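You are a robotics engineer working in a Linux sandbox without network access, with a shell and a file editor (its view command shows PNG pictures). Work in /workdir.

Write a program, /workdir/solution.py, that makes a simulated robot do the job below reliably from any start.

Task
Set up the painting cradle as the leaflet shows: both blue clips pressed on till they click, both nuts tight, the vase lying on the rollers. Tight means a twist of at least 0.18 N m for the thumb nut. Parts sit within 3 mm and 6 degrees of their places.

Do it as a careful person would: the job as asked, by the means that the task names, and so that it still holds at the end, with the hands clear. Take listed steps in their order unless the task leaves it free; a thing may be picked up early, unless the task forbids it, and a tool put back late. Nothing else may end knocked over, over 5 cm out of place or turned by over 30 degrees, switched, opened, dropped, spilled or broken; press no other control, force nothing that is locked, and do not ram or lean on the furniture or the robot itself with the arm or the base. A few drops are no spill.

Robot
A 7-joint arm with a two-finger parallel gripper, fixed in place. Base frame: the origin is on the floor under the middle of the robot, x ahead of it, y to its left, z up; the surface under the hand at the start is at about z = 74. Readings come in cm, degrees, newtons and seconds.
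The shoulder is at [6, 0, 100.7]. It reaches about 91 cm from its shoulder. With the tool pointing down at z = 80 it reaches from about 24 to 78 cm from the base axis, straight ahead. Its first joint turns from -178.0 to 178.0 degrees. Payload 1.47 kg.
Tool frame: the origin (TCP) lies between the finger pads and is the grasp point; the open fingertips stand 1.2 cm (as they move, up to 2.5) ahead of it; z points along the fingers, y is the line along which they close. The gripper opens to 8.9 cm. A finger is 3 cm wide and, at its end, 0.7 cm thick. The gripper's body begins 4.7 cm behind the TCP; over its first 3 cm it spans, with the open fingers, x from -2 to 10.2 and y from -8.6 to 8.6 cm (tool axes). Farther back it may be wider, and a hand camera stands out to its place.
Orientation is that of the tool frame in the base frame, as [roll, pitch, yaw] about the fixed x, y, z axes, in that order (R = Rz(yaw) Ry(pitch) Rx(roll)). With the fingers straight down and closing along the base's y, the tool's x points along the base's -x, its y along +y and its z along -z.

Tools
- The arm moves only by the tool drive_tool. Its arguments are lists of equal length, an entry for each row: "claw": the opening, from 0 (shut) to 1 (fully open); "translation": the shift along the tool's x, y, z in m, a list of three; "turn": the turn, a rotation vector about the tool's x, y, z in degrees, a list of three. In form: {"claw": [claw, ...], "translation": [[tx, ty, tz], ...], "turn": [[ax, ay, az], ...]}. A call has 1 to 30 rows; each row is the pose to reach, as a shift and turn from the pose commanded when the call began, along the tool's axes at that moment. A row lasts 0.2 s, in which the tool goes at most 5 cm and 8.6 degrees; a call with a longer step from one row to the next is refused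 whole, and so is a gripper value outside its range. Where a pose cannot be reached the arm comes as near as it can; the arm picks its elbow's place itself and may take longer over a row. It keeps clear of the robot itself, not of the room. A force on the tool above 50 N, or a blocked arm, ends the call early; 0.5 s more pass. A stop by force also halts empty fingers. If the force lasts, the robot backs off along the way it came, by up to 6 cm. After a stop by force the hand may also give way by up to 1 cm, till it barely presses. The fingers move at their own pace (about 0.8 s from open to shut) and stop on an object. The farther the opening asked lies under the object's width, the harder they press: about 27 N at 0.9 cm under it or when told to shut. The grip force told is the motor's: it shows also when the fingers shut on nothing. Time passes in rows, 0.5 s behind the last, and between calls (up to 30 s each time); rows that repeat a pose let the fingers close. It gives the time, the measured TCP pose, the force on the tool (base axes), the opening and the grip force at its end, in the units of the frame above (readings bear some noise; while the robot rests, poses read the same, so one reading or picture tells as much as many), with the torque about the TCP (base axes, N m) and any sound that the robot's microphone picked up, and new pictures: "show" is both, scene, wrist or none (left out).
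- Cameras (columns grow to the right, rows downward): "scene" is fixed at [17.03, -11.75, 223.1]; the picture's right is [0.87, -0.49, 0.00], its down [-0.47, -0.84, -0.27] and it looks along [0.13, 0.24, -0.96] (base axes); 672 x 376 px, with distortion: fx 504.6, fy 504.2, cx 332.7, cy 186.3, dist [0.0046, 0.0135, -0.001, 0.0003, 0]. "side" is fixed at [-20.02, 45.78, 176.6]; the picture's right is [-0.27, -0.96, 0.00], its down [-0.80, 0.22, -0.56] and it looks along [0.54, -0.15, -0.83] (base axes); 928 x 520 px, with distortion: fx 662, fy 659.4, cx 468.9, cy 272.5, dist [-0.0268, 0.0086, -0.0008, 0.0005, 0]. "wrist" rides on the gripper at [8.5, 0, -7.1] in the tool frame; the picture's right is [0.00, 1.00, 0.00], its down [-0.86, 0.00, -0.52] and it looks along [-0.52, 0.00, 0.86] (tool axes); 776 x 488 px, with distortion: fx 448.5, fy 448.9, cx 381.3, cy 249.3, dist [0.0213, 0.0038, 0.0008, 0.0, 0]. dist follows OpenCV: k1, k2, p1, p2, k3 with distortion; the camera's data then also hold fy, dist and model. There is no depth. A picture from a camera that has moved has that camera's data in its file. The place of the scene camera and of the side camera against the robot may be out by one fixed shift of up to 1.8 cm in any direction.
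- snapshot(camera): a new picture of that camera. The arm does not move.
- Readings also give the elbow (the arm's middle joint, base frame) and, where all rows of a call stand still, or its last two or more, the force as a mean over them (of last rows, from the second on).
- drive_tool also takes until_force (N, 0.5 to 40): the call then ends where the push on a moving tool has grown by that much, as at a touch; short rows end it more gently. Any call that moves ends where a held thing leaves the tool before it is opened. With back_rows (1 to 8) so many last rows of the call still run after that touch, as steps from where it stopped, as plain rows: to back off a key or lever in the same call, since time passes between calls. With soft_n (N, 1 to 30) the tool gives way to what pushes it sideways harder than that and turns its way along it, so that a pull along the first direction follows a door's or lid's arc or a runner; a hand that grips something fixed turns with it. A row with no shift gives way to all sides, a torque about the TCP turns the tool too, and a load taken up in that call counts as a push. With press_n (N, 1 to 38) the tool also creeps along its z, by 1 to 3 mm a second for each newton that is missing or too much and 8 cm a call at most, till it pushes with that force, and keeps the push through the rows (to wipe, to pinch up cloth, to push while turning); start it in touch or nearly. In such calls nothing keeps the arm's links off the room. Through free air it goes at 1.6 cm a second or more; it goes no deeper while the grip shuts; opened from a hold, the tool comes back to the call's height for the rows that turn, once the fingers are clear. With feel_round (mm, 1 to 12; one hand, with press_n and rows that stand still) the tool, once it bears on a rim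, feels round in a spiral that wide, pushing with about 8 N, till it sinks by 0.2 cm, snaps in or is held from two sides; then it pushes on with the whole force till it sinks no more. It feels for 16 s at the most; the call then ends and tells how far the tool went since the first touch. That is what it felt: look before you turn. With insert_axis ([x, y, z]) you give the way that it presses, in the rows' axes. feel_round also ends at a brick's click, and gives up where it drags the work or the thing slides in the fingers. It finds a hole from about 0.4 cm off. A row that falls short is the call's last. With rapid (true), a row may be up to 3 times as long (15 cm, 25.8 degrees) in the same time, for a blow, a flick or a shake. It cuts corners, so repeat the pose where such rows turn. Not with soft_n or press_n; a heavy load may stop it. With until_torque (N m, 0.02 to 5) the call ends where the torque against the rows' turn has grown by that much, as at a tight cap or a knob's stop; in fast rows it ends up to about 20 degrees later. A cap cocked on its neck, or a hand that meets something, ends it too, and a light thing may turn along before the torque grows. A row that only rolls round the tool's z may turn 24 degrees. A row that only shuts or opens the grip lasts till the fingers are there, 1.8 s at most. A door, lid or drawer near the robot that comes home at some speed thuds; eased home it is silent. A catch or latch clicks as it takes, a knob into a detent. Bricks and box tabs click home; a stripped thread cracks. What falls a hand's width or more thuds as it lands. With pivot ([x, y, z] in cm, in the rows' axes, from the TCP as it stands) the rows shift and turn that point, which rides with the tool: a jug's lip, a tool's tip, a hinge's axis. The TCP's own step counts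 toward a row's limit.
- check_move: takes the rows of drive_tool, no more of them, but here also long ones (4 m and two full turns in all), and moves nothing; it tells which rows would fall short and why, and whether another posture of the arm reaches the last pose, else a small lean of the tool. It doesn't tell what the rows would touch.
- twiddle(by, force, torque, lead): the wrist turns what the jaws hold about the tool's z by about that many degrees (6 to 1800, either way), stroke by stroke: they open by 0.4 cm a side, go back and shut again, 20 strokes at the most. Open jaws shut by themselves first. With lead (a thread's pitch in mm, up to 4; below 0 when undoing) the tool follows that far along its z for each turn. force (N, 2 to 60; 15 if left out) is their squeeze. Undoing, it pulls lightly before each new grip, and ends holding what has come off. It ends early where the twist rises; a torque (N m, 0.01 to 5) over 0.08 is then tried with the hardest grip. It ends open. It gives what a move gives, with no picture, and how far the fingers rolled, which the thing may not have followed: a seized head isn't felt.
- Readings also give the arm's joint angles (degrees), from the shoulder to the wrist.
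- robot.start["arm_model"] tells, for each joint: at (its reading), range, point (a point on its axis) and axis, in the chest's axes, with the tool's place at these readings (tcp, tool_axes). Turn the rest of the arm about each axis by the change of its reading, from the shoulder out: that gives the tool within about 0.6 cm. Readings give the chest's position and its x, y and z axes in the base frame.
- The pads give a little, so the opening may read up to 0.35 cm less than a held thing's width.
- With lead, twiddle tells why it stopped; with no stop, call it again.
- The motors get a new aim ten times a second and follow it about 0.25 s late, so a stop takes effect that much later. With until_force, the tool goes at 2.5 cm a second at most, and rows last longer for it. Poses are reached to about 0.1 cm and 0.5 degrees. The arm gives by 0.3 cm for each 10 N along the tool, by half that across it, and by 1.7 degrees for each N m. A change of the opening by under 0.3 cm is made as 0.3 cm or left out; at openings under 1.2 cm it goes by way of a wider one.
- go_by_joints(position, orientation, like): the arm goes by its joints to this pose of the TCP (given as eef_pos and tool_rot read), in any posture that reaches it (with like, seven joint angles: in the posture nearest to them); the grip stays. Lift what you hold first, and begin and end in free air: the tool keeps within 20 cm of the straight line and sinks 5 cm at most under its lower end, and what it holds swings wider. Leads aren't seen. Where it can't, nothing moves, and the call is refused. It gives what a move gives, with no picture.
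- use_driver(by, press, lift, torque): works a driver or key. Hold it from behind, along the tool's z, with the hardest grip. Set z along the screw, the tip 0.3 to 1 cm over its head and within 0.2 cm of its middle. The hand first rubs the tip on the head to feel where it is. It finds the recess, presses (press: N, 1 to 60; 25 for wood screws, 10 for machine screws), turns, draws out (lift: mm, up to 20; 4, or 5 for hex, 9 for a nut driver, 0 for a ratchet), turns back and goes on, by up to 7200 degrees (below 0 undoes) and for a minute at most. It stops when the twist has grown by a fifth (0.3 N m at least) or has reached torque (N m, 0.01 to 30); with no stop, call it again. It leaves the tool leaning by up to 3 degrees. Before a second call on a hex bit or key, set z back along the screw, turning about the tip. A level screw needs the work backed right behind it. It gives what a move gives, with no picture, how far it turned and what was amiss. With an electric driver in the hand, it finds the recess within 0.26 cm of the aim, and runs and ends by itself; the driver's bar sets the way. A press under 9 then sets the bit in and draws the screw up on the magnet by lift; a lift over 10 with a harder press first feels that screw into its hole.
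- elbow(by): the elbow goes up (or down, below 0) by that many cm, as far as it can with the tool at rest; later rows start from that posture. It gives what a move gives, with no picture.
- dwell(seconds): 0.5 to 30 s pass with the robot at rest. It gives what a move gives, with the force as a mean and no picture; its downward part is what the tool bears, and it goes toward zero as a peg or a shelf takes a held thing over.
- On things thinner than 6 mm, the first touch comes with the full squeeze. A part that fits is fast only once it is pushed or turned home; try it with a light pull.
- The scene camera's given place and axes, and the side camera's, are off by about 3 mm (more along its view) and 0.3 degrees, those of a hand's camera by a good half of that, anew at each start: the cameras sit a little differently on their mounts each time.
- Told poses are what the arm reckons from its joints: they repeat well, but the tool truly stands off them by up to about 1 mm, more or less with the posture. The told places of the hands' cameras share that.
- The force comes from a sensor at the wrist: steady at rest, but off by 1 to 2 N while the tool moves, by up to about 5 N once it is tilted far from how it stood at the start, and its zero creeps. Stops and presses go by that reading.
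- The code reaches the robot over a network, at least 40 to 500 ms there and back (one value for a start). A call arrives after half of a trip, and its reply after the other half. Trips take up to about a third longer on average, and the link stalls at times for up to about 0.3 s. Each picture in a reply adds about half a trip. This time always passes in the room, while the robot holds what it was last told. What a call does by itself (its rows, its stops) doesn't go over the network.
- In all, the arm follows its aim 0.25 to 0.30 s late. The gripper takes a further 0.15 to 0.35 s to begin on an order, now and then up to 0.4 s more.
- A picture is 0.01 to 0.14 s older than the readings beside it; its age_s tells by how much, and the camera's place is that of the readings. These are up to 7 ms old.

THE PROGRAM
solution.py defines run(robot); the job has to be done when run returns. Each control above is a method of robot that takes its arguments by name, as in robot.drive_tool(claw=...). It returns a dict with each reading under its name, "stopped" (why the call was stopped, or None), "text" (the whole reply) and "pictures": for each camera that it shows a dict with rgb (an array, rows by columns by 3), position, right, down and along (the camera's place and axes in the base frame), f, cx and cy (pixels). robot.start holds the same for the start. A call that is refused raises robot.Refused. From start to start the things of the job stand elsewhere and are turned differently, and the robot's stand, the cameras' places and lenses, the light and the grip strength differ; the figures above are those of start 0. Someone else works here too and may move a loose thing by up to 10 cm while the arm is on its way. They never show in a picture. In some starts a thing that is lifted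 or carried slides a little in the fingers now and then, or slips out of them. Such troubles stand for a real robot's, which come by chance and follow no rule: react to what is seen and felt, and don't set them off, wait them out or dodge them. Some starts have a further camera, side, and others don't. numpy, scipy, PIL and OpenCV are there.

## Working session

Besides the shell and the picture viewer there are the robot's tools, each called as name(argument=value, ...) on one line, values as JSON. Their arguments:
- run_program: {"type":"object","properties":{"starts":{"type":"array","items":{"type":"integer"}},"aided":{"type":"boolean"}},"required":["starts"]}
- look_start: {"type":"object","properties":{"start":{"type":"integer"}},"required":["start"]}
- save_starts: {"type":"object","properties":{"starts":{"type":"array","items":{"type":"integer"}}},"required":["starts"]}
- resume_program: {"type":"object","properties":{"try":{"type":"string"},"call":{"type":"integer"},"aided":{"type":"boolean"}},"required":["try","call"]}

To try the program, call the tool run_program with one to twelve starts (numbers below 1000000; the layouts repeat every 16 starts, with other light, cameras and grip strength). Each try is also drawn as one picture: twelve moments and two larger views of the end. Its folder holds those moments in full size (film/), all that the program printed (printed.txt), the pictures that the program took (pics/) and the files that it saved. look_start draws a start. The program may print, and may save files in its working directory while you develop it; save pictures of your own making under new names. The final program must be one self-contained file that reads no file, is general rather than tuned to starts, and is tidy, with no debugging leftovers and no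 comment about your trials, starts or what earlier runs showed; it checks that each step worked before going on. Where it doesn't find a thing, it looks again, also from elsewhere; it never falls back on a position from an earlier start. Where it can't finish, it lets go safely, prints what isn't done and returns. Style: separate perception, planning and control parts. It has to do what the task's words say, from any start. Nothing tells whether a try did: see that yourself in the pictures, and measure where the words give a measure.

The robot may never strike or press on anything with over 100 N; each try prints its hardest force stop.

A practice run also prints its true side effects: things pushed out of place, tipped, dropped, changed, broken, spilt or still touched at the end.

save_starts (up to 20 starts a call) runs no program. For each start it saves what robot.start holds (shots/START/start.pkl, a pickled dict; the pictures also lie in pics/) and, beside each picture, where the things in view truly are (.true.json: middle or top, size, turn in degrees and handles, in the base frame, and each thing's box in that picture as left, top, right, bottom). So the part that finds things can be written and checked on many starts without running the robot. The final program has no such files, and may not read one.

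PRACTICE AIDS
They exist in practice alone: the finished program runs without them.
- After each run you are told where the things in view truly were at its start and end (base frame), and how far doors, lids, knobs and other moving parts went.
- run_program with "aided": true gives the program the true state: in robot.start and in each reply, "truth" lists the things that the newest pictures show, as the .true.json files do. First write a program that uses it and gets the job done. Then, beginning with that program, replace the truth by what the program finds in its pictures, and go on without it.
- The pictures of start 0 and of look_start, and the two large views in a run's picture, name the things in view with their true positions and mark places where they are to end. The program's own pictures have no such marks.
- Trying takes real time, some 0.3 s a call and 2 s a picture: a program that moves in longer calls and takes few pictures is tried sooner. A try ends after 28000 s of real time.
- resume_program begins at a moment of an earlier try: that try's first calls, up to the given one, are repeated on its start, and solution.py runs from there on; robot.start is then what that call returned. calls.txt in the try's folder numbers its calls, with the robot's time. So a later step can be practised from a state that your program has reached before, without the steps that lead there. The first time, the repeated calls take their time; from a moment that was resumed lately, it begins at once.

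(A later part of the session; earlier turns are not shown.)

View /workdir/tmp/a.png

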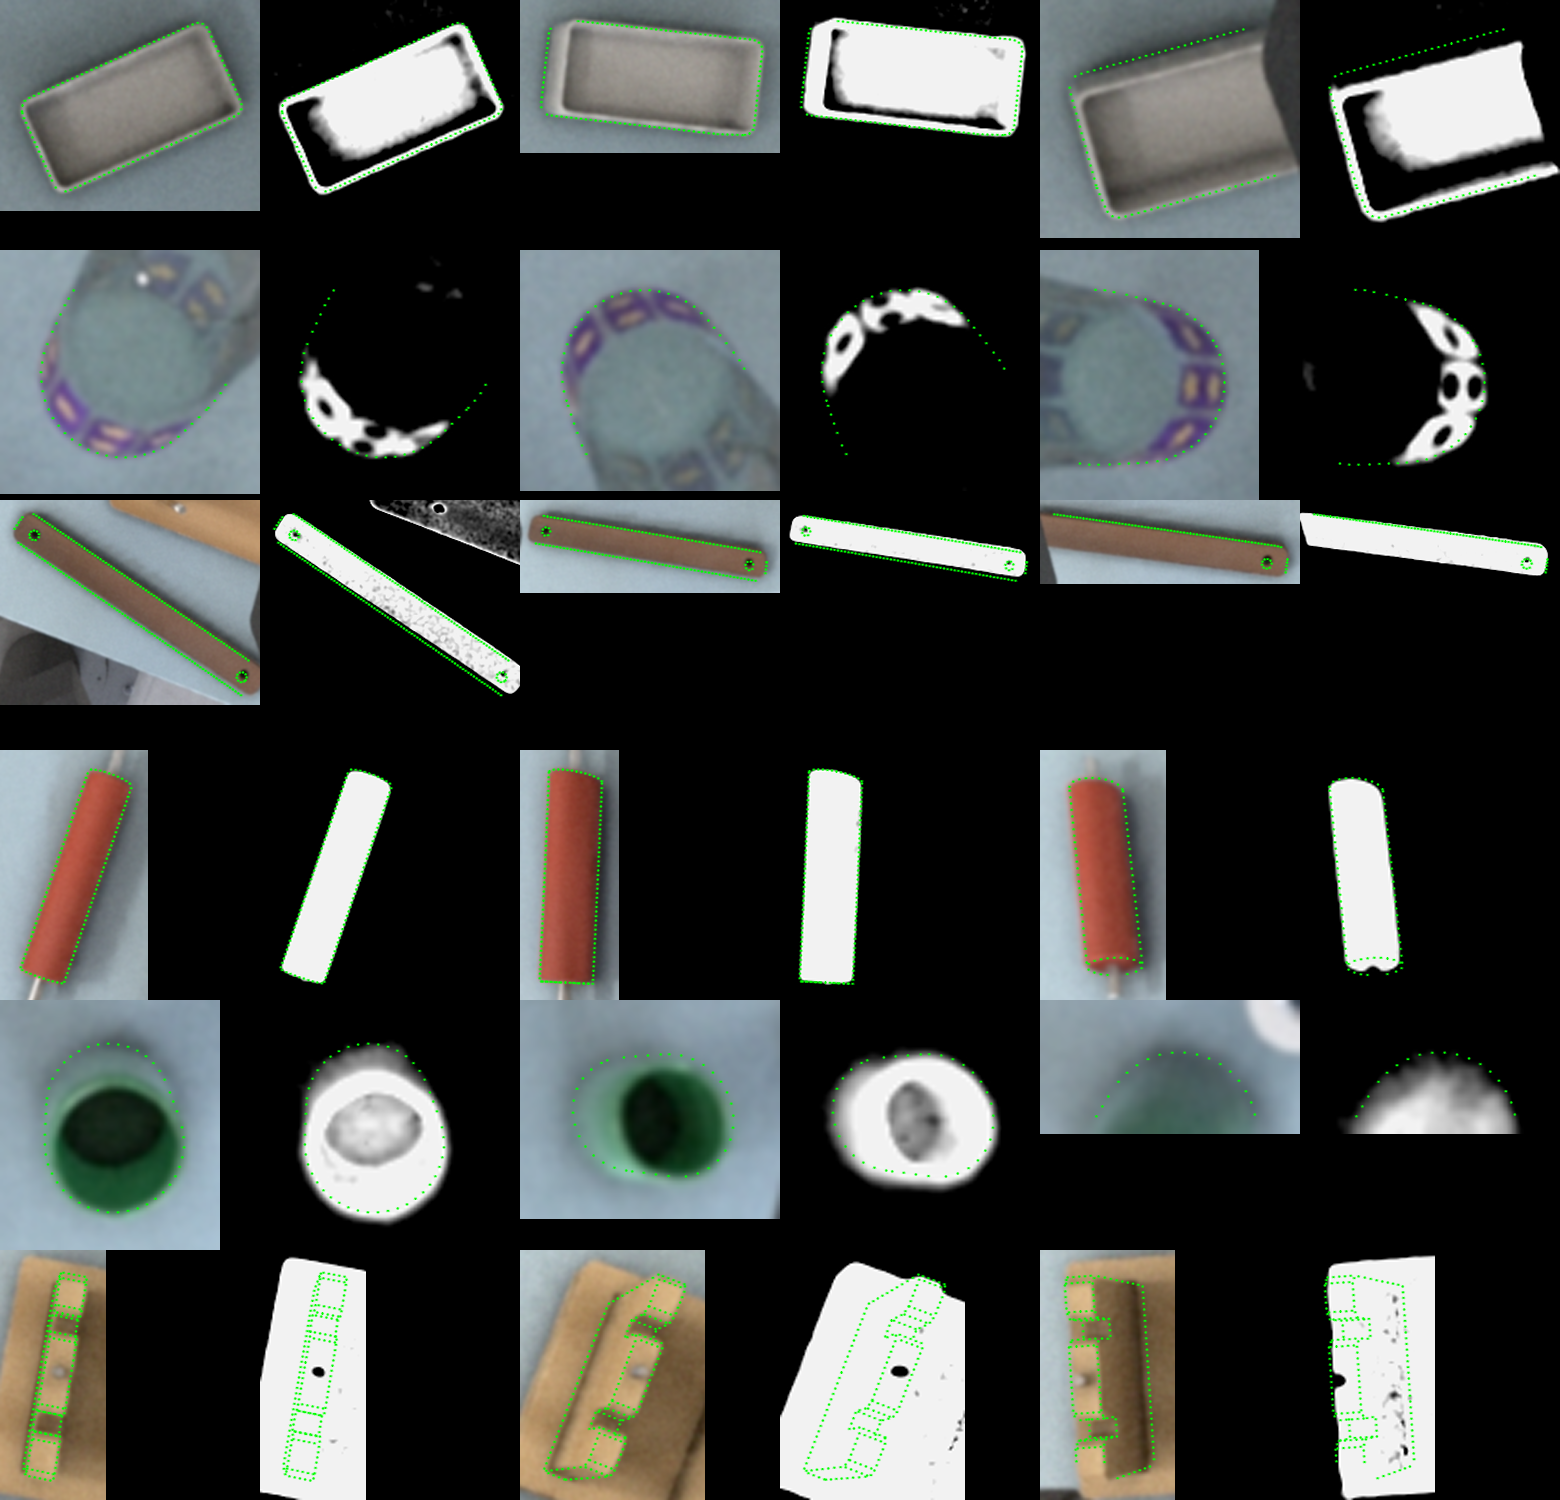

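```bash
cd /workdir; cat build.sh; wc -l src/*.py dev_*.py; cat src/10_geometry.py src/20_models.py
```

```text
#!/bin/bash
# usage: build.sh [dev files...]
cd /workdir; cat src/*.py > tmp/sol.py; cat tmp/sol.py "$@" > solution.py
  218 src/10_geometry.py
  256 src/20_models.py
  220 src/30_view.py
  117 src/40_scene.py
  229 src/50_planning.py
   50 src/60_control.py
   33 dev_log.py
   23 dev_survey.py
 1146 total
"""Sets up the painting cradle in the order of its leaflet.

Units are centimetres, degrees and newtons; a pose is a 4 x 4 matrix.
Sections: geometry, models, perception, planning, control, the job.
"""
import itertools
from dataclasses import dataclass, field
from functools import lru_cache

import cv2
import numpy as np
from numpy.linalg import inv, norm
from scipy.spatial import ConvexHull
from scipy.spatial.transform import Rotation


class Trouble(Exception):
    """A step did not go as planned; it may be tried again."""


# ======================================================================
# Geometry
# ======================================================================

UP = np.array([0.0, 0.0, 1.0])


def frame(x=0.0, y=0.0, z=0.0, yaw=0.0, pitch=0.0, roll=0.0):
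    angles = np.radians([yaw, pitch, roll])
    (cy, cp, cr), (sy, sp, sr) = np.cos(angles), np.sin(angles)
    return np.array([[cy * cp, cy * sp * sr - sy * cr, cy * sp * cr + sy * sr, x],
                     [sy * cp, sy * sp * sr + cy * cr, sy * sp * cr - cy * sr, y],
                     [-sp, cp * sr, cp * cr, z],
                     [0, 0, 0, 1]])


def nudge(change):
    """The pose for a shift and a rotation vector, six numbers in all."""
    pose = np.eye(4)
    pose[:3, :3] = cv2.Rodrigues(np.radians(np.asarray(change[3:], float)))[0]
    pose[:3, 3] = change[:3]
    return pose


def difference(start, end):
    """Shift and rotation vector from one pose to another, in the first one's axes."""
    step = inv(start) @ end
    return np.r_[step[:3, 3], Rotation.from_matrix(step[:3, :3]).as_rotvec(degrees=True)]


def shifted(pose, x=0.0, y=0.0, z=0.0):
    """The pose moved along the room's axes."""
    moved = pose.copy()
    moved[..., :3, 3] += x, y, z
    return moved


def spun(pose, angle, centre):
    """The pose turned about the vertical through a point."""
    return frame(*centre, angle) @ shifted(pose, *-np.asarray(centre))


def apply(pose, points):
    """Points carried by a pose, or by each of many poses."""
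    shift = pose[:3, 3] if pose.ndim == 2 else pose[..., None, :3, 3]
    return np.asarray(points, float) @ np.swapaxes(pose[..., :3, :3], -1, -2) + shift


def unit(vectors):
    return vectors / (norm(vectors, axis=-1, keepdims=True) + 1e-12)


def dot(a, b):
    return np.sum(a * b, axis=-1)


def heading(vector):
    return np.degrees(np.arctan2(vector[1], vector[0]))


def wrap(angle):
    return (angle + 180.0) % 360.0 - 180.0


def gap(a, b):
    """Level distance between two poses."""
    return norm(a[:2, 3] - b[:2, 3])


def straight(start, end, step=3.5, turn=7.0):
    """Poses on the line from start (left out) to end."""
    change = difference(start, end)
    count = int(np.ceil(max(norm(change[:3]) / step, norm(change[3:]) / turn, 1e-6)))
    return [start @ nudge(change * k / count) for k in range(1, count + 1)]


def circle(radius, z, x=0.0, y=0.0, count=32):
    angle = np.arange(count) * 2 * np.pi / count
    return np.c_[x + radius * np.cos(angle), y + radius * np.sin(angle), np.full(count, z)]


def oblong(half_x, half_y, z, radius=0.0, x=0.0, y=0.0):
    """Counterclockwise outline of a rectangle with round corners."""
    points = []
    for quarter, (sx, sy) in enumerate([(1, 1), (-1, 1), (-1, -1), (1, -1)]):
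        for angle in np.radians(90 * quarter + np.linspace(0, 90, 5 if radius else 1)):
            points.append([x + sx * (half_x - radius) + radius * np.cos(angle),
                           y + sy * (half_y - radius) + radius * np.sin(angle), z])
    return np.array(points)


def box(xs, ys, zs):
    return np.array(list(itertools.product(xs, ys, zs)), float)


def drum(profile, x=0.0, y=0.0):
    """Corner points of a convex body of revolution, from (radius, height) pairs."""
    return np.vstack([circle(radius, z, x, y, 12) for radius, z in profile])


class Solids:
    """A set of convex bodies, each given by its bounding planes."""

    def __init__(self, bodies=()):
        self.bodies = list(bodies)
        self.planes = np.vstack(self.bodies) if self.bodies else np.zeros((0, 4))
        self.first = np.cumsum([0] + [len(body) for body in self.bodies[:-1]])

    @classmethod
    def around(cls, point_sets):
        return cls(np.unique(ConvexHull(points).equations.round(6), axis=0) for points in point_sets)

    def at(self, pose):
        back = inv(pose)
        return Solids(body @ back for body in self.bodies)

    def grown(self, margin):
        return Solids(body - [0, 0, 0, margin] for body in self.bodies)

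    def __add__(self, other):
        return Solids(self.bodies + other.bodies)

    def near(self, point, radius):
        return Solids(body for body in self.bodies if (body @ np.r_[point, 1]).max() < radius)

    def _heights(self, points):
        return points @ self.planes[:, :3].T + self.planes[:, 3]

    def distance(self, points):
        """A lower bound of each point's distance to the bodies; negative inside."""
        if not self.bodies:
            return np.full(points.shape[:-1], np.inf)
        return np.maximum.reduceat(self._heights(points), self.first, axis=-1).min(axis=-1)

    def hide(self, eye, points):
        """Whether a body stands between the eye and each point."""
        if not self.bodies or not len(points):
            return np.zeros(len(points), bool)
        near = self._heights(eye)
        slope = self._heights(points) - near
        slope[np.abs(slope) < 1e-9] = 1e-9
        cut = -near / slope
        enter = np.maximum.reduceat(np.where(slope < 0, cut, 0.0), self.first, axis=1)
        leave = np.minimum.reduceat(np.where(slope > 0, cut, 1.0), self.first, axis=1)
        return (np.maximum(enter, 0.0) < np.minimum(leave, 1.0)).any(axis=1)


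OUTLINE, CREASE, BORDER = 0, 1, 2


@dataclass
class Edges:
    """Directed edges with the normals of the faces on their left and right.

    An OUTLINE edge shows only against the background, a CREASE also between its two
    faces, and a BORDER has the part's colour on its left face alone.
    """
    start: np.ndarray
    end: np.ndarray
    left: np.ndarray
    right: np.ndarray
    style: np.ndarray

    def at(self, pose):
        turn = pose[:3, :3].T
        return Edges(apply(pose, self.start), apply(pose, self.end),
                     self.left @ turn, self.right @ turn, self.style)

    def __add__(self, other):
        return Edges(*(np.concatenate(pair) for pair in zip(vars(self).values(), vars(other).values())))


def loft(rings, styles=None, ribs=OUTLINE, hollow=False):
    """Edges of a body, or a hollow in a level top, through counterclockwise rings, lowest first."""
    rings = np.array(rings)[:, ::-1] if hollow else np.array(rings)
    ahead = np.roll(rings, -1, axis=1)
    along = ahead - rings
    sides = unit(np.cross(along[:-1] + along[1:], rings[1:] + ahead[1:] - rings[:-1] - ahead[:-1]))
    top = np.tile(UP, (1, rings.shape[1], 1))
    faces = np.concatenate([top if hollow else -top, sides, top])
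    level = Edges(*(a.reshape(-1, 3) for a in (rings, ahead, faces[1:], faces[:-1])),
                  np.repeat(styles or [OUTLINE] * len(rings), rings.shape[1]))
    rising = Edges(*(a.reshape(-1, 3) for a in (rings[:-1], rings[1:], np.roll(sides, 1, axis=1), sides)),
                   np.full(sides.shape[0] * sides.shape[1], ribs))
    return level + rising


def lathe(profile, styles=None, x=0.0, y=0.0, hollow=False):
    return loft([circle(radius, z, x, y) for radius, z in profile], styles, hollow=hollow)


def patch(outline, hole=False):
    """The border of a flat, level area of the part's colour, or of a hole in it."""
    outline = outline[::-1] if hole else outline
    normals = np.tile(UP, (len(outline), 1))
    return Edges(outline, np.roll(outline, -1, axis=0), normals, normals, np.full(len(outline), BORDER))


# ======================================================================
# Models: the parts, their places on the cradle, the hand
# ======================================================================

@dataclass(eq=False)
class Kind:
    """A kind of part. Its origin is under its middle, x runs along a long part."""
    name: str
    colour: str
    edges: Edges
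    bodies: list
    width: float = 0.0          # between the jaws, which close along y
    hold: float = 0.0           # the height at which the pads take it
    dips: tuple = (1.5,)        # how far under that the fingertips may go, best first
    axis: int = None            # the axis that it is round about
    patch: np.ndarray = None    # the corners of what shows of its colour, if not all its edges

    def __post_init__(self):
        self.patch = self.edges.start if self.patch is None else self.patch
        self.solids = Solids.around(self.bodies)
        self.corners = np.vstack(self.bodies)
        self.middle = (self.corners.min(axis=0) + self.corners.max(axis=0)) / 2
        self.skin = np.vstack([skin_points(body) for body in self.bodies])


def skin_points(body, spacing=1.2):
    """Evenly spread points on the edges of a convex body."""
    pairs = {tuple(sorted(pair)) for face in ConvexHull(body).simplices
             for pair in itertools.combinations(face, 2)}
    points = np.vstack([np.linspace(body[i], body[j], int(norm(body[i] - body[j]) / spacing) + 2)
                        for i, j in sorted(pairs)])
    return points[np.unique(np.round(points / spacing), axis=0, return_index=True)[1]]


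BASE_TOP, POCKET_FLOOR, STUD_TOP = 2.1, 1.1, 10.1
CRADLE_Y, CHEEK_X, NOTCH_X, CHEEK_TOP, AXLE_Z = 2.2, 7.5, 2.2, 5.9, 4.8
STUD_X, STUD_Y, CUP_X, CUP_Y = 11.0, -6.2, 12.1, 4.0
CLIP_SKIRT, ROLLER_RADIUS, VASE_RADIUS = 1.1, 1.4, 2.5
LYING = frame(pitch=90)


def model_base():
    edges = loft([oblong(14.97, 8.47, z, 0.8) for z in (POCKET_FLOOR, BASE_TOP)])
    throat, styles = BASE_TOP - 0.2, [BORDER, OUTLINE, OUTLINE]
    for x, half_x, half_y in ((-CHEEK_X, 0.65, 4.58), (CHEEK_X, 0.65, 4.58), (0, 5.6, 2.85)):
        edges += loft([oblong(half_x + e, half_y + e, z, 0, x, CRADLE_Y)
                       for e, z in ((0, POCKET_FLOOR), (0, throat), (0.2, BASE_TOP))], styles, hollow=True)
    edges += lathe([(1.87, POCKET_FLOOR), (1.87, throat), (2.07, BASE_TOP)], styles, CUP_X, CUP_Y, True)
    strips = [((-15, 15), (-8.5, -2.4)), ((-15, 15), (6.8, 8.5)), ((-15, -8.2), (-3, 7)),
              ((-6.8, -5.6), (-3, 7)), ((5.6, 6.8), (-3, 7)), ((8.2, 10.2), (-3, 7))]
    bodies = [box(xs, ys, (0, throat)) for xs, ys in strips]
    bodies += [drum([(0.3, BASE_TOP), (0.3, STUD_TOP)], x, STUD_Y) for x in (-STUD_X, STUD_X)]
    return Kind("cradle base", "board", edges, bodies)


def model_pan():
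    edges = loft([oblong(5.43, 2.7, z, 0.57) for z in (0, 1.8)])
    return Kind("drip pan", "white", edges, [box((-5.45, 5.45), (-2.7, 2.7), (0, 1.8))], 5.4, 1.45, (1.15, 0.3))


def model_cheek():
    top, low, bevel = CHEEK_TOP, AXLE_Z - 0.4, 0.3
    lands = [(NOTCH_X + 0.45, 4.5), (-NOTCH_X + 0.45, NOTCH_X - 0.45), (-4.5, -NOTCH_X - 0.45)]
    profile, bodies = [(-4.5, 0), (4.5, 0)], [box((-4.5, 4.5), (-0.6, 0.6), (0, low))]
    for index, (left, right) in enumerate(lands):
        land = [(right, low), (right, top - bevel), (right - bevel, top),
                (left + bevel, top), (left, top - bevel), (left, low)]
        profile += land[index == 0:len(land) - (index == 2)]
        bodies.append(np.array([(x, y, z) for x, z in land for y in (-0.6, 0.6)]))
    edges = loft([[(x, z, y) for x, z in profile] for y in (-0.6, 0.6)], [CREASE] * 2, CREASE)
    bodies.append(drum([(0.28, top), (0.2, 6.4)]))
    return Kind("slotted cheek", "beech", edges.at(frame(roll=90)), bodies, 1.2, 4.2)


def model_roller():
    rubber = [(ROLLER_RADIUS, -6.37), (ROLLER_RADIUS, 6.37)]
    bodies = [apply(LYING, drum(profile)) for profile in (rubber, [(0.4, -8.6), (0.4, 8.6)])]
    return Kind("rubber roller", "red", lathe(rubber, [CREASE] * 2).at(LYING), bodies, 2.8, 0.0, (1.1, 0.6), 0)


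def model_clip():
    edges = loft([oblong(3.8, 0.97, z, 0.3) for z in (CLIP_SKIRT, 1.8)]) + patch(circle(0.31, 1.8), hole=True)
    bodies = [box((-3.8, 3.8), (-1, 1), (CLIP_SKIRT, 1.8))]
    for y in (-0.8, 0.8):
        edges += loft([oblong(1.4, 0.17, z, 0, 0, y) for z in (0, CLIP_SKIRT)])
        bodies.append(box((-1.4, 1.4), (y - 0.17, y + 0.17), (0, CLIP_SKIRT)))
    return Kind("keeper clip", "blue", edges, bodies, 2.0, 1.45, (1.15, 0.7, 0.3))


def model_pillar():
    edges = patch(circle(1.1, 5.8))
    return Kind("rest pillar", "steel", edges, [drum([(1.1, 0), (1.1, 5.8)])], 2.2, 4.3, axis=2)


def model_rest():
    edges = loft([oblong(12.8 - bevel, 1.4 - bevel, z, 0.8 - bevel)
                  for bevel, z in ((0.03, 0.1), (0.03, 1.0), (0.2, 1.2))])
    for x in (-STUD_X, STUD_X):
        edges += patch(circle(0.43, 1.2, x), hole=True)
    return Kind("hand rest", "walnut", edges, [box((-12.8, 12.8), (-1.4, 1.4), (0, 1.2))], 2.8, 0.7, (0.45,))


def model_round(name, colour, profile, hold, dips=(1.5,), bodies=None):
    width = 2 * max(radius for radius, _ in profile)
    return Kind(name, colour, lathe(profile), [drum(p) for p in bodies or [profile]], width, hold, dips, 2)


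def model_vase():
    belly = [(VASE_RADIUS, 0), (VASE_RADIUS, 8.4), (1.45, 10.6)]
    neck = [(1.45, 10.6), (2.0, 12.1)]
    paint = [(VASE_RADIUS, 0.55), (VASE_RADIUS, 4.0)]
    return model_round("vase", "purple", paint, 5.8, (1.5, 1.1), [belly, neck])


def model_leaflet():
    """Origin under the middle of the front edge; the sheet leans back along y."""
    sheet = loft([oblong(21, 14.85, z, 0, 0, 14.85) for z in (-0.2, 0)]).at(frame(z=0.1, roll=63))
    wedge = [(x, y, z) for x in (-21, 21) for y, z in ((0, 0), (13.5, 26.6), (14.2, 26.3), (19.3, 0))]
    return Kind("leaflet", "paper", sheet, [np.array(wedge, float)], patch=oblong(21, 1.5, 0, 0, 0, 1.5))


def model_tray(name, half_x, half_y, height):
    edges = loft([oblong(half_x, half_y, z, 0.7) for z in (0, height)])
    return Kind(name, "beech", edges, [box((-half_x, half_x), (-half_y, half_y), (0, height))])


BASE, PAN, CHEEK, ROLLER, CLIP = model_base(), model_pan(), model_cheek(), model_roller(), model_clip()
PILLAR, REST, VASE, LEAFLET = model_pillar(), model_rest(), model_vase(), model_leaflet()
NUT = model_round("thumb nut", "black", [(1.27, 0), (1.27, 1.36), (0.65, 1.8)], 0.9, (0.6,))
CUP = model_round("brush cup", "green", [(1.8, 0), (1.8, 4.8)], 3.5)
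ROLLER_TRAY = model_tray("roller holder", 7.6, 5.2, 1.4)
CHEEK_TRAY = model_tray("cheek holder", 5.77, 5.57, 2.0)


@dataclass(eq=False)
class Part:
    kind: Kind
    pose: np.ndarray
    score: float = 1.0

    @property
    def solids(self):
        return self.kind.solids.at(self.pose)

    @property
    def middle(self):
        return apply(self.pose, self.kind.middle)

    @property
    def bottom(self):
        return apply(self.pose, self.kind.corners)[:, 2].min()


@dataclass(eq=False)
class Step:
    """One part's place on the base, as the leaflet shows it."""
    kind: Kind
    place: np.ndarray
    travel: float       # from where the part meets its guides to its place


def leaflet_steps():
    axle = POCKET_FLOOR + AXLE_Z
    clip = POCKET_FLOOR + CHEEK_TOP - CLIP_SKIRT
    rest = BASE_TOP + 5.8
    vase = axle + np.sqrt((ROLLER_RADIUS + VASE_RADIUS) ** 2 - NOTCH_X ** 2)
    sides = (-1, 1)
    return ([Step(PAN, frame(0, CRADLE_Y, POCKET_FLOOR), 1.0)]
            + [Step(CHEEK, frame(s * CHEEK_X, CRADLE_Y, POCKET_FLOOR, 90), 1.0) for s in sides]
            + [Step(ROLLER, frame(0, CRADLE_Y + s * NOTCH_X, axle), 1.5) for s in sides]
            + [Step(CLIP, frame(s * CHEEK_X, CRADLE_Y, clip, 90), 1.1) for s in sides]
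            + [Step(PILLAR, frame(s * STUD_X, STUD_Y, BASE_TOP), STUD_TOP - BASE_TOP) for s in sides]
            + [Step(REST, frame(0, STUD_Y, rest), STUD_TOP - rest)]
            + [Step(NUT, frame(s * STUD_X, STUD_Y, rest + 1.2), 1.0) for s in sides]
            + [Step(CUP, frame(CUP_X, CUP_Y, POCKET_FLOOR), 1.0)]
            + [Step(VASE, frame(-6.05, CRADLE_Y, vase) @ LYING, 1.2)])


@dataclass
class Table:
    """The top: its middle with y pointing away from the robot, and its half length and depth."""
    pose: np.ndarray
    half: np.ndarray

    @property
    def z(self):
        return self.pose[2, 3]

    def holds(self, points, margin=0.0):
        return np.all(np.abs(apply(inv(self.pose), points)[..., :2]) < self.half - margin, axis=-1)

    @property
    def solids(self):
        """The top and the walls that may stand along its ends and its back."""
        x, y = self.half + 0.5
        planes = [(0, 0, 1, 0), (1, 0, 0, x), (-1, 0, 0, x), (0, -1, 0, y)]
        return Solids(np.array([plane], float) for plane in planes).at(self.pose)


@dataclass
class World:
    """What stands where, as last seen."""
    table: Table
    base: Part = None
    things: list = field(default_factory=list)      # loose parts, holders, the leaflet
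    done: list = field(default_factory=list)        # the steps whose parts are on the base

    def fitted(self, step):
        return Part(step.kind, self.base.pose @ step.place)

    def parts(self, without=()):
        found = [thing for thing in self.things + [self.base] if thing and thing not in without]
        return found + [self.fitted(step) for step in self.done if step not in without]

    def solids(self, without=()):
        return sum((part.solids for part in self.parts(without)), Solids())

    def obstacles(self, without=()):
        return self.solids(without) + self.table.solids + PEDESTAL


SHOULDER = np.array([6.0, 0.0, 100.7])
UPPER_ARM, FOREARM, FOREARM_KINK, WRIST_BACK, WRIST_ASIDE = 29.77, 35.12, np.radians(12.75), 24.68, 7.6
PEDESTAL = Solids.around([drum([(9.0, 60), (9.0, 108)], *SHOULDER[:2])])
HAND_DOWN = frame(roll=180)
FULL_OPENING = 8.88


def fingertip(opening):
    """How far the fingertips stand ahead of the TCP; they swing on links 5.5 cm long."""
    return np.sqrt(5.5 ** 2 - (3.55 - (FULL_OPENING - opening) / 2) ** 2) - 3.0


def hand_balls(opening):
    """Balls (x, y, z, radius) that fill the hand, in the tool's frame."""
    tip, inner = fingertip(opening), opening / 2
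    knuckle = np.array([0, 5.8 + 0.24 * opening, tip - 6.8 - 0.17 * opening, 1.0])
    half = [(x, inner + 0.35, tip - back, 0.35) for x in (-1.15, 0, 1.15) for back in np.arange(0.35, 4.3, 0.75)]
    half += [(0, inner + 0.6, tip - back, 0.6) for back in (1.6, 2.6, 3.6)]
    half += list(np.linspace([0, inner + 0.9, tip - 4.8, 1.0], knuckle, 4))
    half += [(0, 3.3, -6.9, 2.2), (0, 1.1, -6.9, 2.2), (0, 2.4, -10.0, 3.0), (0, 1.5, -14.0, 4.0)]
    rest = [(9.4, 0, -8.6, 2.3), (6.8, 0, -10.8, 1.1), (4.6, 0, -12.2, 1.1), (-4.0, 0, -10.5, 2.8),
            (0, 0, -18.0, 5.5), (0, 0, -24.0, 5.5)]
    return np.vstack([half, np.array(half) * [1, -1, 1, 1], rest])


@lru_cache(maxsize=None)
def finger_solids(opening):
    """What the fingers hide from the hand's camera, in the tool's frame."""
    tip, inner = fingertip(opening), opening / 2
    return Solids.around(box(xs, side * (inner + np.array(ys)), tip - np.array(zs)) for side in (-1, 1)
                         for xs, ys, zs in (((-1.6, 1.6), (0, 0.75), (0, 4.4)),
                                            ((-1.0, 1.0), (0, 1.3), (0.7, 4.4)),
                                            ((-1.6, 1.6), (-0.1, 2.2), (4.0, 8.0))))
```

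```bash
cd /workdir; cat src/30_view.py src/40_scene.py
```

```text
# ======================================================================
# Perception: pictures and model fits
# ======================================================================

# Per colour: its palest and its fullest tint, as log(R/G) and log(B/G) after white balance,
# the tolerance about them, and its range of brightness against the table's.
COLOURS = {
    "table": ((-0.13, 0.06), (-0.16, 0.10), 0.06, (0.35, 1.9)),
    "board": ((0.18, -0.24), (0.36, -0.56), 0.10, (0.15, 2.0)),
    "beech": ((0.14, -0.24), (0.27, -0.50), 0.09, (0.15, 2.0)),
    "walnut": ((0.18, -0.13), (0.45, -0.36), 0.09, (0.10, 0.9)),
    "red": ((0.55, -0.12), (1.30, -0.35), 0.22, (0.15, 2.0)),
    "blue": ((-0.30, 0.30), (-0.75, 0.65), 0.15, (0.15, 2.0)),
    "green": ((-0.35, -0.22), (-1.50, -0.90), 0.22, (0.05, 1.5)),
    "purple": ((0.10, 0.45), (0.50, 1.00), 0.22, (0.15, 1.5)),
    "black": ((-0.05, 0.03), (0.03, -0.04), 0.14, (0.00, 0.5)),
    "white": ((-0.03, 0.02), (0.04, -0.04), 0.06, (0.60, 3.0)),
    "steel": ((-0.02, 0.01), (0.05, -0.06), 0.07, (0.55, 3.0)),
    "paper": ((-0.02, 0.01), (0.05, -0.07), 0.07, (0.65, 3.0)),
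}
TABLE_TINT = np.array([-0.143, 0.08])


def tints(rgb):
    logs = np.log(rgb + 3)
    return logs[..., [0, 2]] - logs[..., 1:2]


@dataclass
class Light:
    """The camera's colour cast and how bright it shows the table."""
    cast: np.ndarray = field(default_factory=lambda: np.zeros(2))
    level: float = 110.0


class View:
    """A picture with its camera's pose and lens."""

    def __init__(self, picture, light, mount_error=np.zeros(6), blind=Solids()):
        self.rgb = cv2.GaussianBlur(picture["rgb"].astype(np.float32), (0, 0), 0.8)
        self.size = np.array(self.rgb.shape[1::-1])
        self.focus = np.array([picture["f"], picture.get("fy", picture["f"])], float)
        self.centre = np.array([picture["cx"], picture["cy"]], float)
        self.lens = np.array(picture.get("dist", np.zeros(5)), float)
        self.told = np.eye(4)
        axes = np.array([picture["right"], picture["down"], picture["along"]], float).T
        self.told[:3, :3] = Rotation.from_matrix(axes).as_matrix()
        self.told[:3, 3] = picture["position"]
        self.pose = self.told @ nudge(mount_error)
        self.light, self.blind, self.maps = light, blind, {}

    def likeness(self, colour):
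        """How well each pixel fits a colour, from 0 to 1."""
        if colour not in self.maps:
            pale, full, tolerance, (dark, bright) = COLOURS[colour]
            smooth = cv2.GaussianBlur(self.rgb, (0, 0), 0.7)
            tint, line = tints(smooth) - self.light.cast - pale, np.subtract(full, pale)
            off = norm(tint - np.clip(tint @ line / (line @ line), 0, 1)[..., None] * line, axis=2)
            level = smooth.mean(axis=2) / self.light.level
            lit = np.clip(0.5 + np.minimum(level - dark, bright - level) / 0.15, 0, 1)
            self.maps[colour] = (np.clip(1.5 - off / tolerance, 0, 1) * lit).astype(np.float32)
        return self.maps[colour]

    @property
    def eye(self):
        return self.pose[:3, 3]

    def pixels(self, points):
        """Pixels of points that are given in the camera's frame."""
        x, y = np.moveaxis(points[..., :2] / np.maximum(points[..., 2:], 0.5), -1, 0)
        k1, k2, p1, p2, k3 = self.lens
        r2 = np.minimum(x * x + y * y, 2.0)
        gain = 1 + r2 * (k1 + r2 * (k2 + r2 * k3))
        bent = [x * gain + 2 * p1 * x * y + p2 * (r2 + 2 * x * x), y * gain + p1 * (r2 + 2 * y * y) + 2 * p2 * x * y]
        return np.stack(bent, axis=-1) * self.focus + self.centre

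    def project(self, points):
        return self.pixels(apply(inv(self.pose), points))

    def rays(self, pixels):
        matrix = np.array([[self.focus[0], 0, self.centre[0]], [0, self.focus[1], self.centre[1]], [0, 0, 1]])
        flat = cv2.undistortPoints(np.asarray(pixels, float).reshape(-1, 1, 2), matrix, self.lens)[:, 0]
        return np.c_[flat, np.ones(len(flat))] @ self.pose[:3, :3].T

    def on_level(self, pixels, z):
        """Where the rays through these pixels meet a height."""
        rays = self.rays(pixels)
        return self.eye + rays * ((z - self.eye[2]) / np.minimum(rays[:, 2], -1e-3))[:, None]

    def frames(self, pixels, margin=4):
        return np.all((pixels >= margin) & (pixels < self.size - margin), axis=-1)

    def sees(self, points, blockers=Solids(), margin=4):
        return self.frames(self.project(points), margin) & ~(self.blind + blockers).hide(self.eye, points)

    def open_area(self, blockers):
        """A picture that is 0 where the fingers or the blockers show, else 1."""
        if blockers not in self.maps:
            grid = np.stack(np.meshgrid(*(np.arange(3, size, 6) for size in self.size)), axis=-1)
            hidden = (self.blind + blockers).hide(self.eye, self.eye + 200 * self.rays(grid))
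            area = cv2.erode((~hidden).reshape(grid.shape[:2]).astype(np.float32), np.ones((3, 3)))
            self.maps[blockers] = cv2.resize(area, tuple(self.size.tolist()))
        return self.maps[blockers]


def sample(image, pixels):
    """Interpolated values of an image at a two-dimensional array of pixels."""
    return cv2.remap(image, pixels.astype(np.float32), None, cv2.INTER_LINEAR, borderMode=cv2.BORDER_REPLICATE)


def visible_edges(kind, pose, view, blockers, spacing):
    """Points on the edges that the view shows, in the part's frame.

    Returns the points, their directions with the part on the left, and which of them
    should have another colour on the right.
    """
    edges, eye = kind.edges, apply(inv(pose), view.eye)
    along = unit(edges.end - edges.start)
    left, right = dot(edges.left, eye - edges.start) > 0, dot(edges.right, eye - edges.start) > 0
    rim = (left != right) & (dot(np.cross(edges.left, edges.right), along) > 0)
    shown = np.flatnonzero(rim | (left & right & (edges.style != OUTLINE)))
    ends = [np.clip(view.project(apply(pose, p[shown])), -400, 1200) for p in (edges.start, edges.end)]
    marks = np.r_[0, np.cumsum(norm(ends[1] - ends[0], axis=1))]
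    spots = np.arange(spacing / 2, marks[-1], spacing)
    which = np.searchsorted(marks, spots) - 1
    share = ((spots - marks[which]) / np.diff(marks)[which])[:, None]
    which = shown[which]
    points = edges.start[which] * (1 - share) + edges.end[which] * share
    keep = view.sees(apply(pose, points), blockers) & ~kind.solids.grown(-0.07).hide(eye, points)
    directions = along[which] * np.where(left[which], 1, -1)[:, None]
    return points[keep], directions[keep], (rim | (edges.style == BORDER))[which][keep]


def outward_normals(view, to_camera, points, directions):
    """Pixels of edge points, and the unit vectors across the edges, away from the part."""
    pixels = view.pixels(apply(to_camera, points))
    tangent = unit(view.pixels(apply(to_camera, points + 0.01 * directions)) - pixels)
    return pixels, tangent[..., ::-1] * [-1, 1]


@dataclass
class Matches:
    """Model points and the picture's edges that they belong to."""
    view: View
    points: np.ndarray
    pixels: np.ndarray
    normals: np.ndarray
    weights: np.ndarray

    def misses(self, to_camera):
        return dot(self.view.pixels(apply(to_camera, self.points)) - self.pixels, self.normals)


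def match_edges(kind, pose, view, blockers, reach, spacing=4.0):
    """Looks across each visible model edge, up to reach pixels, for the part's edge."""
    points, directions, outer = visible_edges(kind, pose, view, blockers, spacing)
    if not len(points):
        return Matches(view, points, np.zeros((0, 2)), np.zeros((0, 2)), np.zeros(0))
    pixels, normals = outward_normals(view, inv(view.pose) @ pose, points, directions)
    offsets = np.arange(-reach - 3, reach + 3.01, 0.5)
    line = pixels[:, None] + offsets[:, None] * normals[:, None]
    aside = 1.5 * normals[:, None, ::-1] * [-1, 1]
    colours = sum(sample(view.rgb, line + k * aside) for k in (-1, 0, 1)) / 3
    likeness = sample(view.likeness(kind.colour), line)
    slope = norm(colours[:, 4:] - colours[:, :-4], axis=2)
    before, here, after = slope[:, 3:-5], slope[:, 4:-4], slope[:, 5:-3]
    inside, outside, offsets = likeness[:, :-12], likeness[:, 12:], offsets[6:-6]
    strength = here / (here + 5 + 0.05 * colours[:, 6:-6].mean(axis=2))
    merit = strength * (here >= np.maximum(before, after))
    merit *= np.where(outer[:, None], inside * (1 - 0.6 * outside), 0.6 * np.maximum(inside, outside))
    merit *= view.frames(line[:, 6:-6], 2)
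    best = np.arange(len(points)), np.argmax(merit * np.exp(-0.5 * (offsets / reach) ** 2), axis=1)
    bend = np.minimum(before[best] - 2 * here[best] + after[best], -1e-6)
    found = offsets[best[1]] + np.clip(0.25 * (before[best] - after[best]) / bend, -0.25, 0.25)
    return Matches(view, points, pixels + found[:, None] * normals, normals, merit[best])


def robust_solve(misses, weights, start, spread, tolerance):
    """Least squares that discounts outliers and keeps each unknown near zero by its spread."""
    x, spread = np.array(start, float), np.asarray(spread, float)
    now = misses(x)
    slopes = np.stack([(misses(x + 1e-3 * e) - now) / 1e-3 for e in np.eye(len(x))], axis=1) * spread
    step = np.zeros(len(x))
    for scale in (3, 2, 1.4, 1, 1):
        trust = weights / (1 + ((now + slopes @ step) / (scale * tolerance)) ** 2) ** 2 / tolerance ** 2
        normal = slopes.T @ (slopes * trust[:, None]) + np.eye(len(x))
        step = -np.linalg.solve(normal, slopes.T @ (trust * now) + x / spread)
    return x + step * spread, np.sqrt(np.diag(inv(normal))) * spread


ON_LEVEL = (3.0, 3.0, 0.02, 0.05, 0.05, 20.0)


@dataclass
class Fit:
    pose: np.ndarray
    score: float        # the share of the visible edges that the picture bears out
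    count: int          # how many edge points were in view
    doubt: np.ndarray   # standard deviations of the six unknowns


def fit_pose(kind, pose, views, blockers=Solids(), spread=ON_LEVEL, reaches=(12, 8, 5, 3, 2), axes=None):
    """Fits a part's edges to pictures. It may shift and turn by spread along the given axes."""
    if axes is None:
        axes = frame(*apply(pose, kind.middle))
    local, x = inv(axes) @ pose, np.zeros(6)
    for reach in reaches:
        found = [match_edges(kind, axes @ nudge(x) @ local, view, blockers, reach) for view in views]
        weights = np.concatenate([m.weights for m in found])
        if len(weights) < 6:
            return Fit(pose, 0.0, len(weights), np.array(spread))

        def misses(change):
            return np.concatenate([m.misses(inv(m.view.pose) @ axes @ nudge(change) @ local) for m in found])

        x, doubt = robust_solve(misses, weights, x, spread, max(0.8, reach / 3))
    score = np.mean(np.minimum(weights / 0.25, 1) * (np.abs(misses(x)) < 1.5))
    return Fit(axes @ nudge(x) @ local, score, len(weights), doubt)


# ======================================================================
# Perception: finding things
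# ======================================================================

TABLE_HEIGHT = 74.0
CELL = 0.3


def measure_light(picture):
    """White balance and exposure from a picture that shows a good share of the blue table."""
    rgb = cv2.GaussianBlur(picture["rgb"].astype(np.float32), (0, 0), 3)[::4, ::4].reshape(-1, 3)
    rgb = rgb[rgb.mean(axis=1) > 40]
    tint = tints(rgb)
    blueness = tint[:, 1] - tint[:, 0]
    table = np.abs(blueness - np.percentile(blueness, 88)) < 0.06
    return Light(np.median(tint[table], axis=0) - TABLE_TINT, float(np.median(rgb[table].mean(axis=1))))


def find_table(views, z):
    """The rectangle round what the views show of the table's top."""
    points = []
    for view in views:
        mask = cv2.morphologyEx((view.likeness("table") > 0.7).astype(np.uint8), cv2.MORPH_OPEN, np.ones((9, 9)))
        points.append(view.on_level(4 * np.argwhere(mask[::4, ::4])[:, ::-1], z)[:, :2])
    cells = np.vstack(points) - SHOULDER[:2] + 150
    cells = cells[((cells >= 0) & (cells < 300)).all(axis=1)].astype(int)
    plan = np.zeros((300, 300), np.uint8)
    plan[cells[:, 1], cells[:, 0]] = 1
    count, labels = cv2.connectedComponents(cv2.dilate(plan, np.ones((5, 5))))
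    if count < 2:
        raise Trouble("the table is not in view")
    cells = np.argwhere(plan * (labels == np.bincount(labels[plan > 0]).argmax()))[:, ::-1]
    middle, size, angle = cv2.minAreaRect(cells.astype(np.float32))
    middle = np.array(middle) + 0.5 - 150
    yaw = angle + 90 * (size[1] > size[0])
    if np.sin(np.radians(heading(middle) - yaw)) < 0:
        yaw += 180
    return Table(frame(*(middle + SHOULDER[:2]), z, yaw), np.sort(size)[::-1] / 2)


def colour_map(colour, height, views, table, blockers):
    """A plan of the table: how well the views agree on a colour at this height above each cell."""
    xs, ys = (np.arange(-half - 3, half + 3, CELL) for half in table.half)
    cells = apply(table.pose, np.stack([*np.meshgrid(xs, ys), np.full((len(ys), len(xs)), height)], axis=-1))
    total, weight = np.zeros((2, len(ys), len(xs)), np.float32)
    for view in views:
        pixels = view.project(cells)
        trust = sample(view.open_area(blockers), pixels) * view.frames(pixels) / norm(cells - view.eye, axis=2) ** 3
        total += trust * sample(view.likeness(colour), pixels)
        weight += trust
    return cells, total / (weight + 1e-12) * table.holds(cells, -1.0)


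def stencil(outline, yaw):
    """A filter that answers with 1 to a patch of this outline on bare ground."""
    size = 2 * int(norm(outline[:, :2], axis=1).max() / CELL) + 13
    corners = apply(frame(yaw=yaw), outline)[:, :2] / CELL + size // 2
    inside = np.zeros((size, size), np.uint8)
    cv2.fillConvexPoly(inside, cv2.convexHull(np.round(corners * 16).astype(np.int32)), 1, shift=4)
    inside = cv2.erode(inside, cv2.getStructuringElement(cv2.MORPH_CROSS, (3, 3)))
    ring = cv2.dilate(inside, np.ones((9, 9))) - cv2.dilate(inside, np.ones((3, 3)))
    return (inside / inside.sum() - ring / ring.sum()).astype(np.float32)


def candidates(kind, stance, views, table, blockers, most):
    """Likely poses of a part that rests in this stance, by its colour and outline."""
    outline = apply(stance, kind.patch)
    cells, plan = colour_map(kind.colour, outline[:, 2].mean(), views, table, blockers)
    upright_round = kind.axis == 2 and stance[2, 2] ** 2 > 0.9
    yaws = [0] if upright_round else range(-24, 25, 3) if kind is LEAFLET else range(-90, 90, 6)
    answers = np.array([cv2.filter2D(plan.astype(np.float32), -1, stencil(outline, yaw),
                                     borderType=cv2.BORDER_CONSTANT) for yaw in yaws])
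    merit, found = answers.max(axis=0), []
    apart = 0.9 * np.ptp(outline[:, :2], axis=0).min() + 0.6
    while len(found) < most and merit.max() > 0.12:
        cell = np.unravel_index(merit.argmax(), merit.shape)
        yaw = heading(table.pose[:3, 0]) + yaws[answers[:, cell[0], cell[1]].argmax()]
        found.append(Part(kind, frame(*cells[cell][:2], table.z, yaw) @ stance, merit[cell]))
        merit[norm(cells - cells[cell], axis=2) < apart] = 0
    return found


def best_views(part, views, blockers, most=4):
    """The views that show a part best."""
    points = apply(part.pose, part.kind.edges.start[::3])
    merits = np.array([view.sees(points, blockers).mean() ** 2 / norm(view.eye - part.middle) for view in views])
    return [views[i] for i in np.argsort(-merits)[:most] if merits[i] > 0]


def refit(part, views, blockers, slack=1.0, spread=ON_LEVEL):
    """A part's pose as the views show it, when it is within slack of where it was taken to be."""
    views = best_views(part, views, blockers)
    if not views:
        return Part(part.kind, part.pose, 0.0)
    widest = np.clip(slack * views[0].focus[0] / norm(views[0].eye - part.middle), 5, 30)
    reaches = np.round(np.geomspace(widest, 2, 6))
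    fit = fit_pose(part.kind, part.pose, views, blockers, spread, reaches)
    return Part(part.kind, fit.pose, fit.score)


def calibrate(base, views, blockers):
    """The camera's error on its mount and the base's pose, from views taken all round the base."""
    x = np.zeros(12)
    spread = [0.2] * 3 + [0.25] * 3 + [1, 1, 0.5, 0.03, 0.03, 2]
    for reach in (8, 5, 3, 2, 2):
        for view in views:
            view.pose = view.told @ nudge(x[:6])
        found = [match_edges(BASE, base.pose @ nudge(x[6:]), view, blockers, reach) for view in views]

        def misses(y):
            return np.concatenate([m.misses(inv(m.view.told @ nudge(y[:6])) @ base.pose @ nudge(y[6:])) for m in found])

        weights = np.concatenate([m.weights for m in found]) * 0.1
        x, _ = robust_solve(misses, weights, x, spread, max(0.8, reach / 3))
    return x[:6], Part(BASE, base.pose @ nudge(x[6:]))
```

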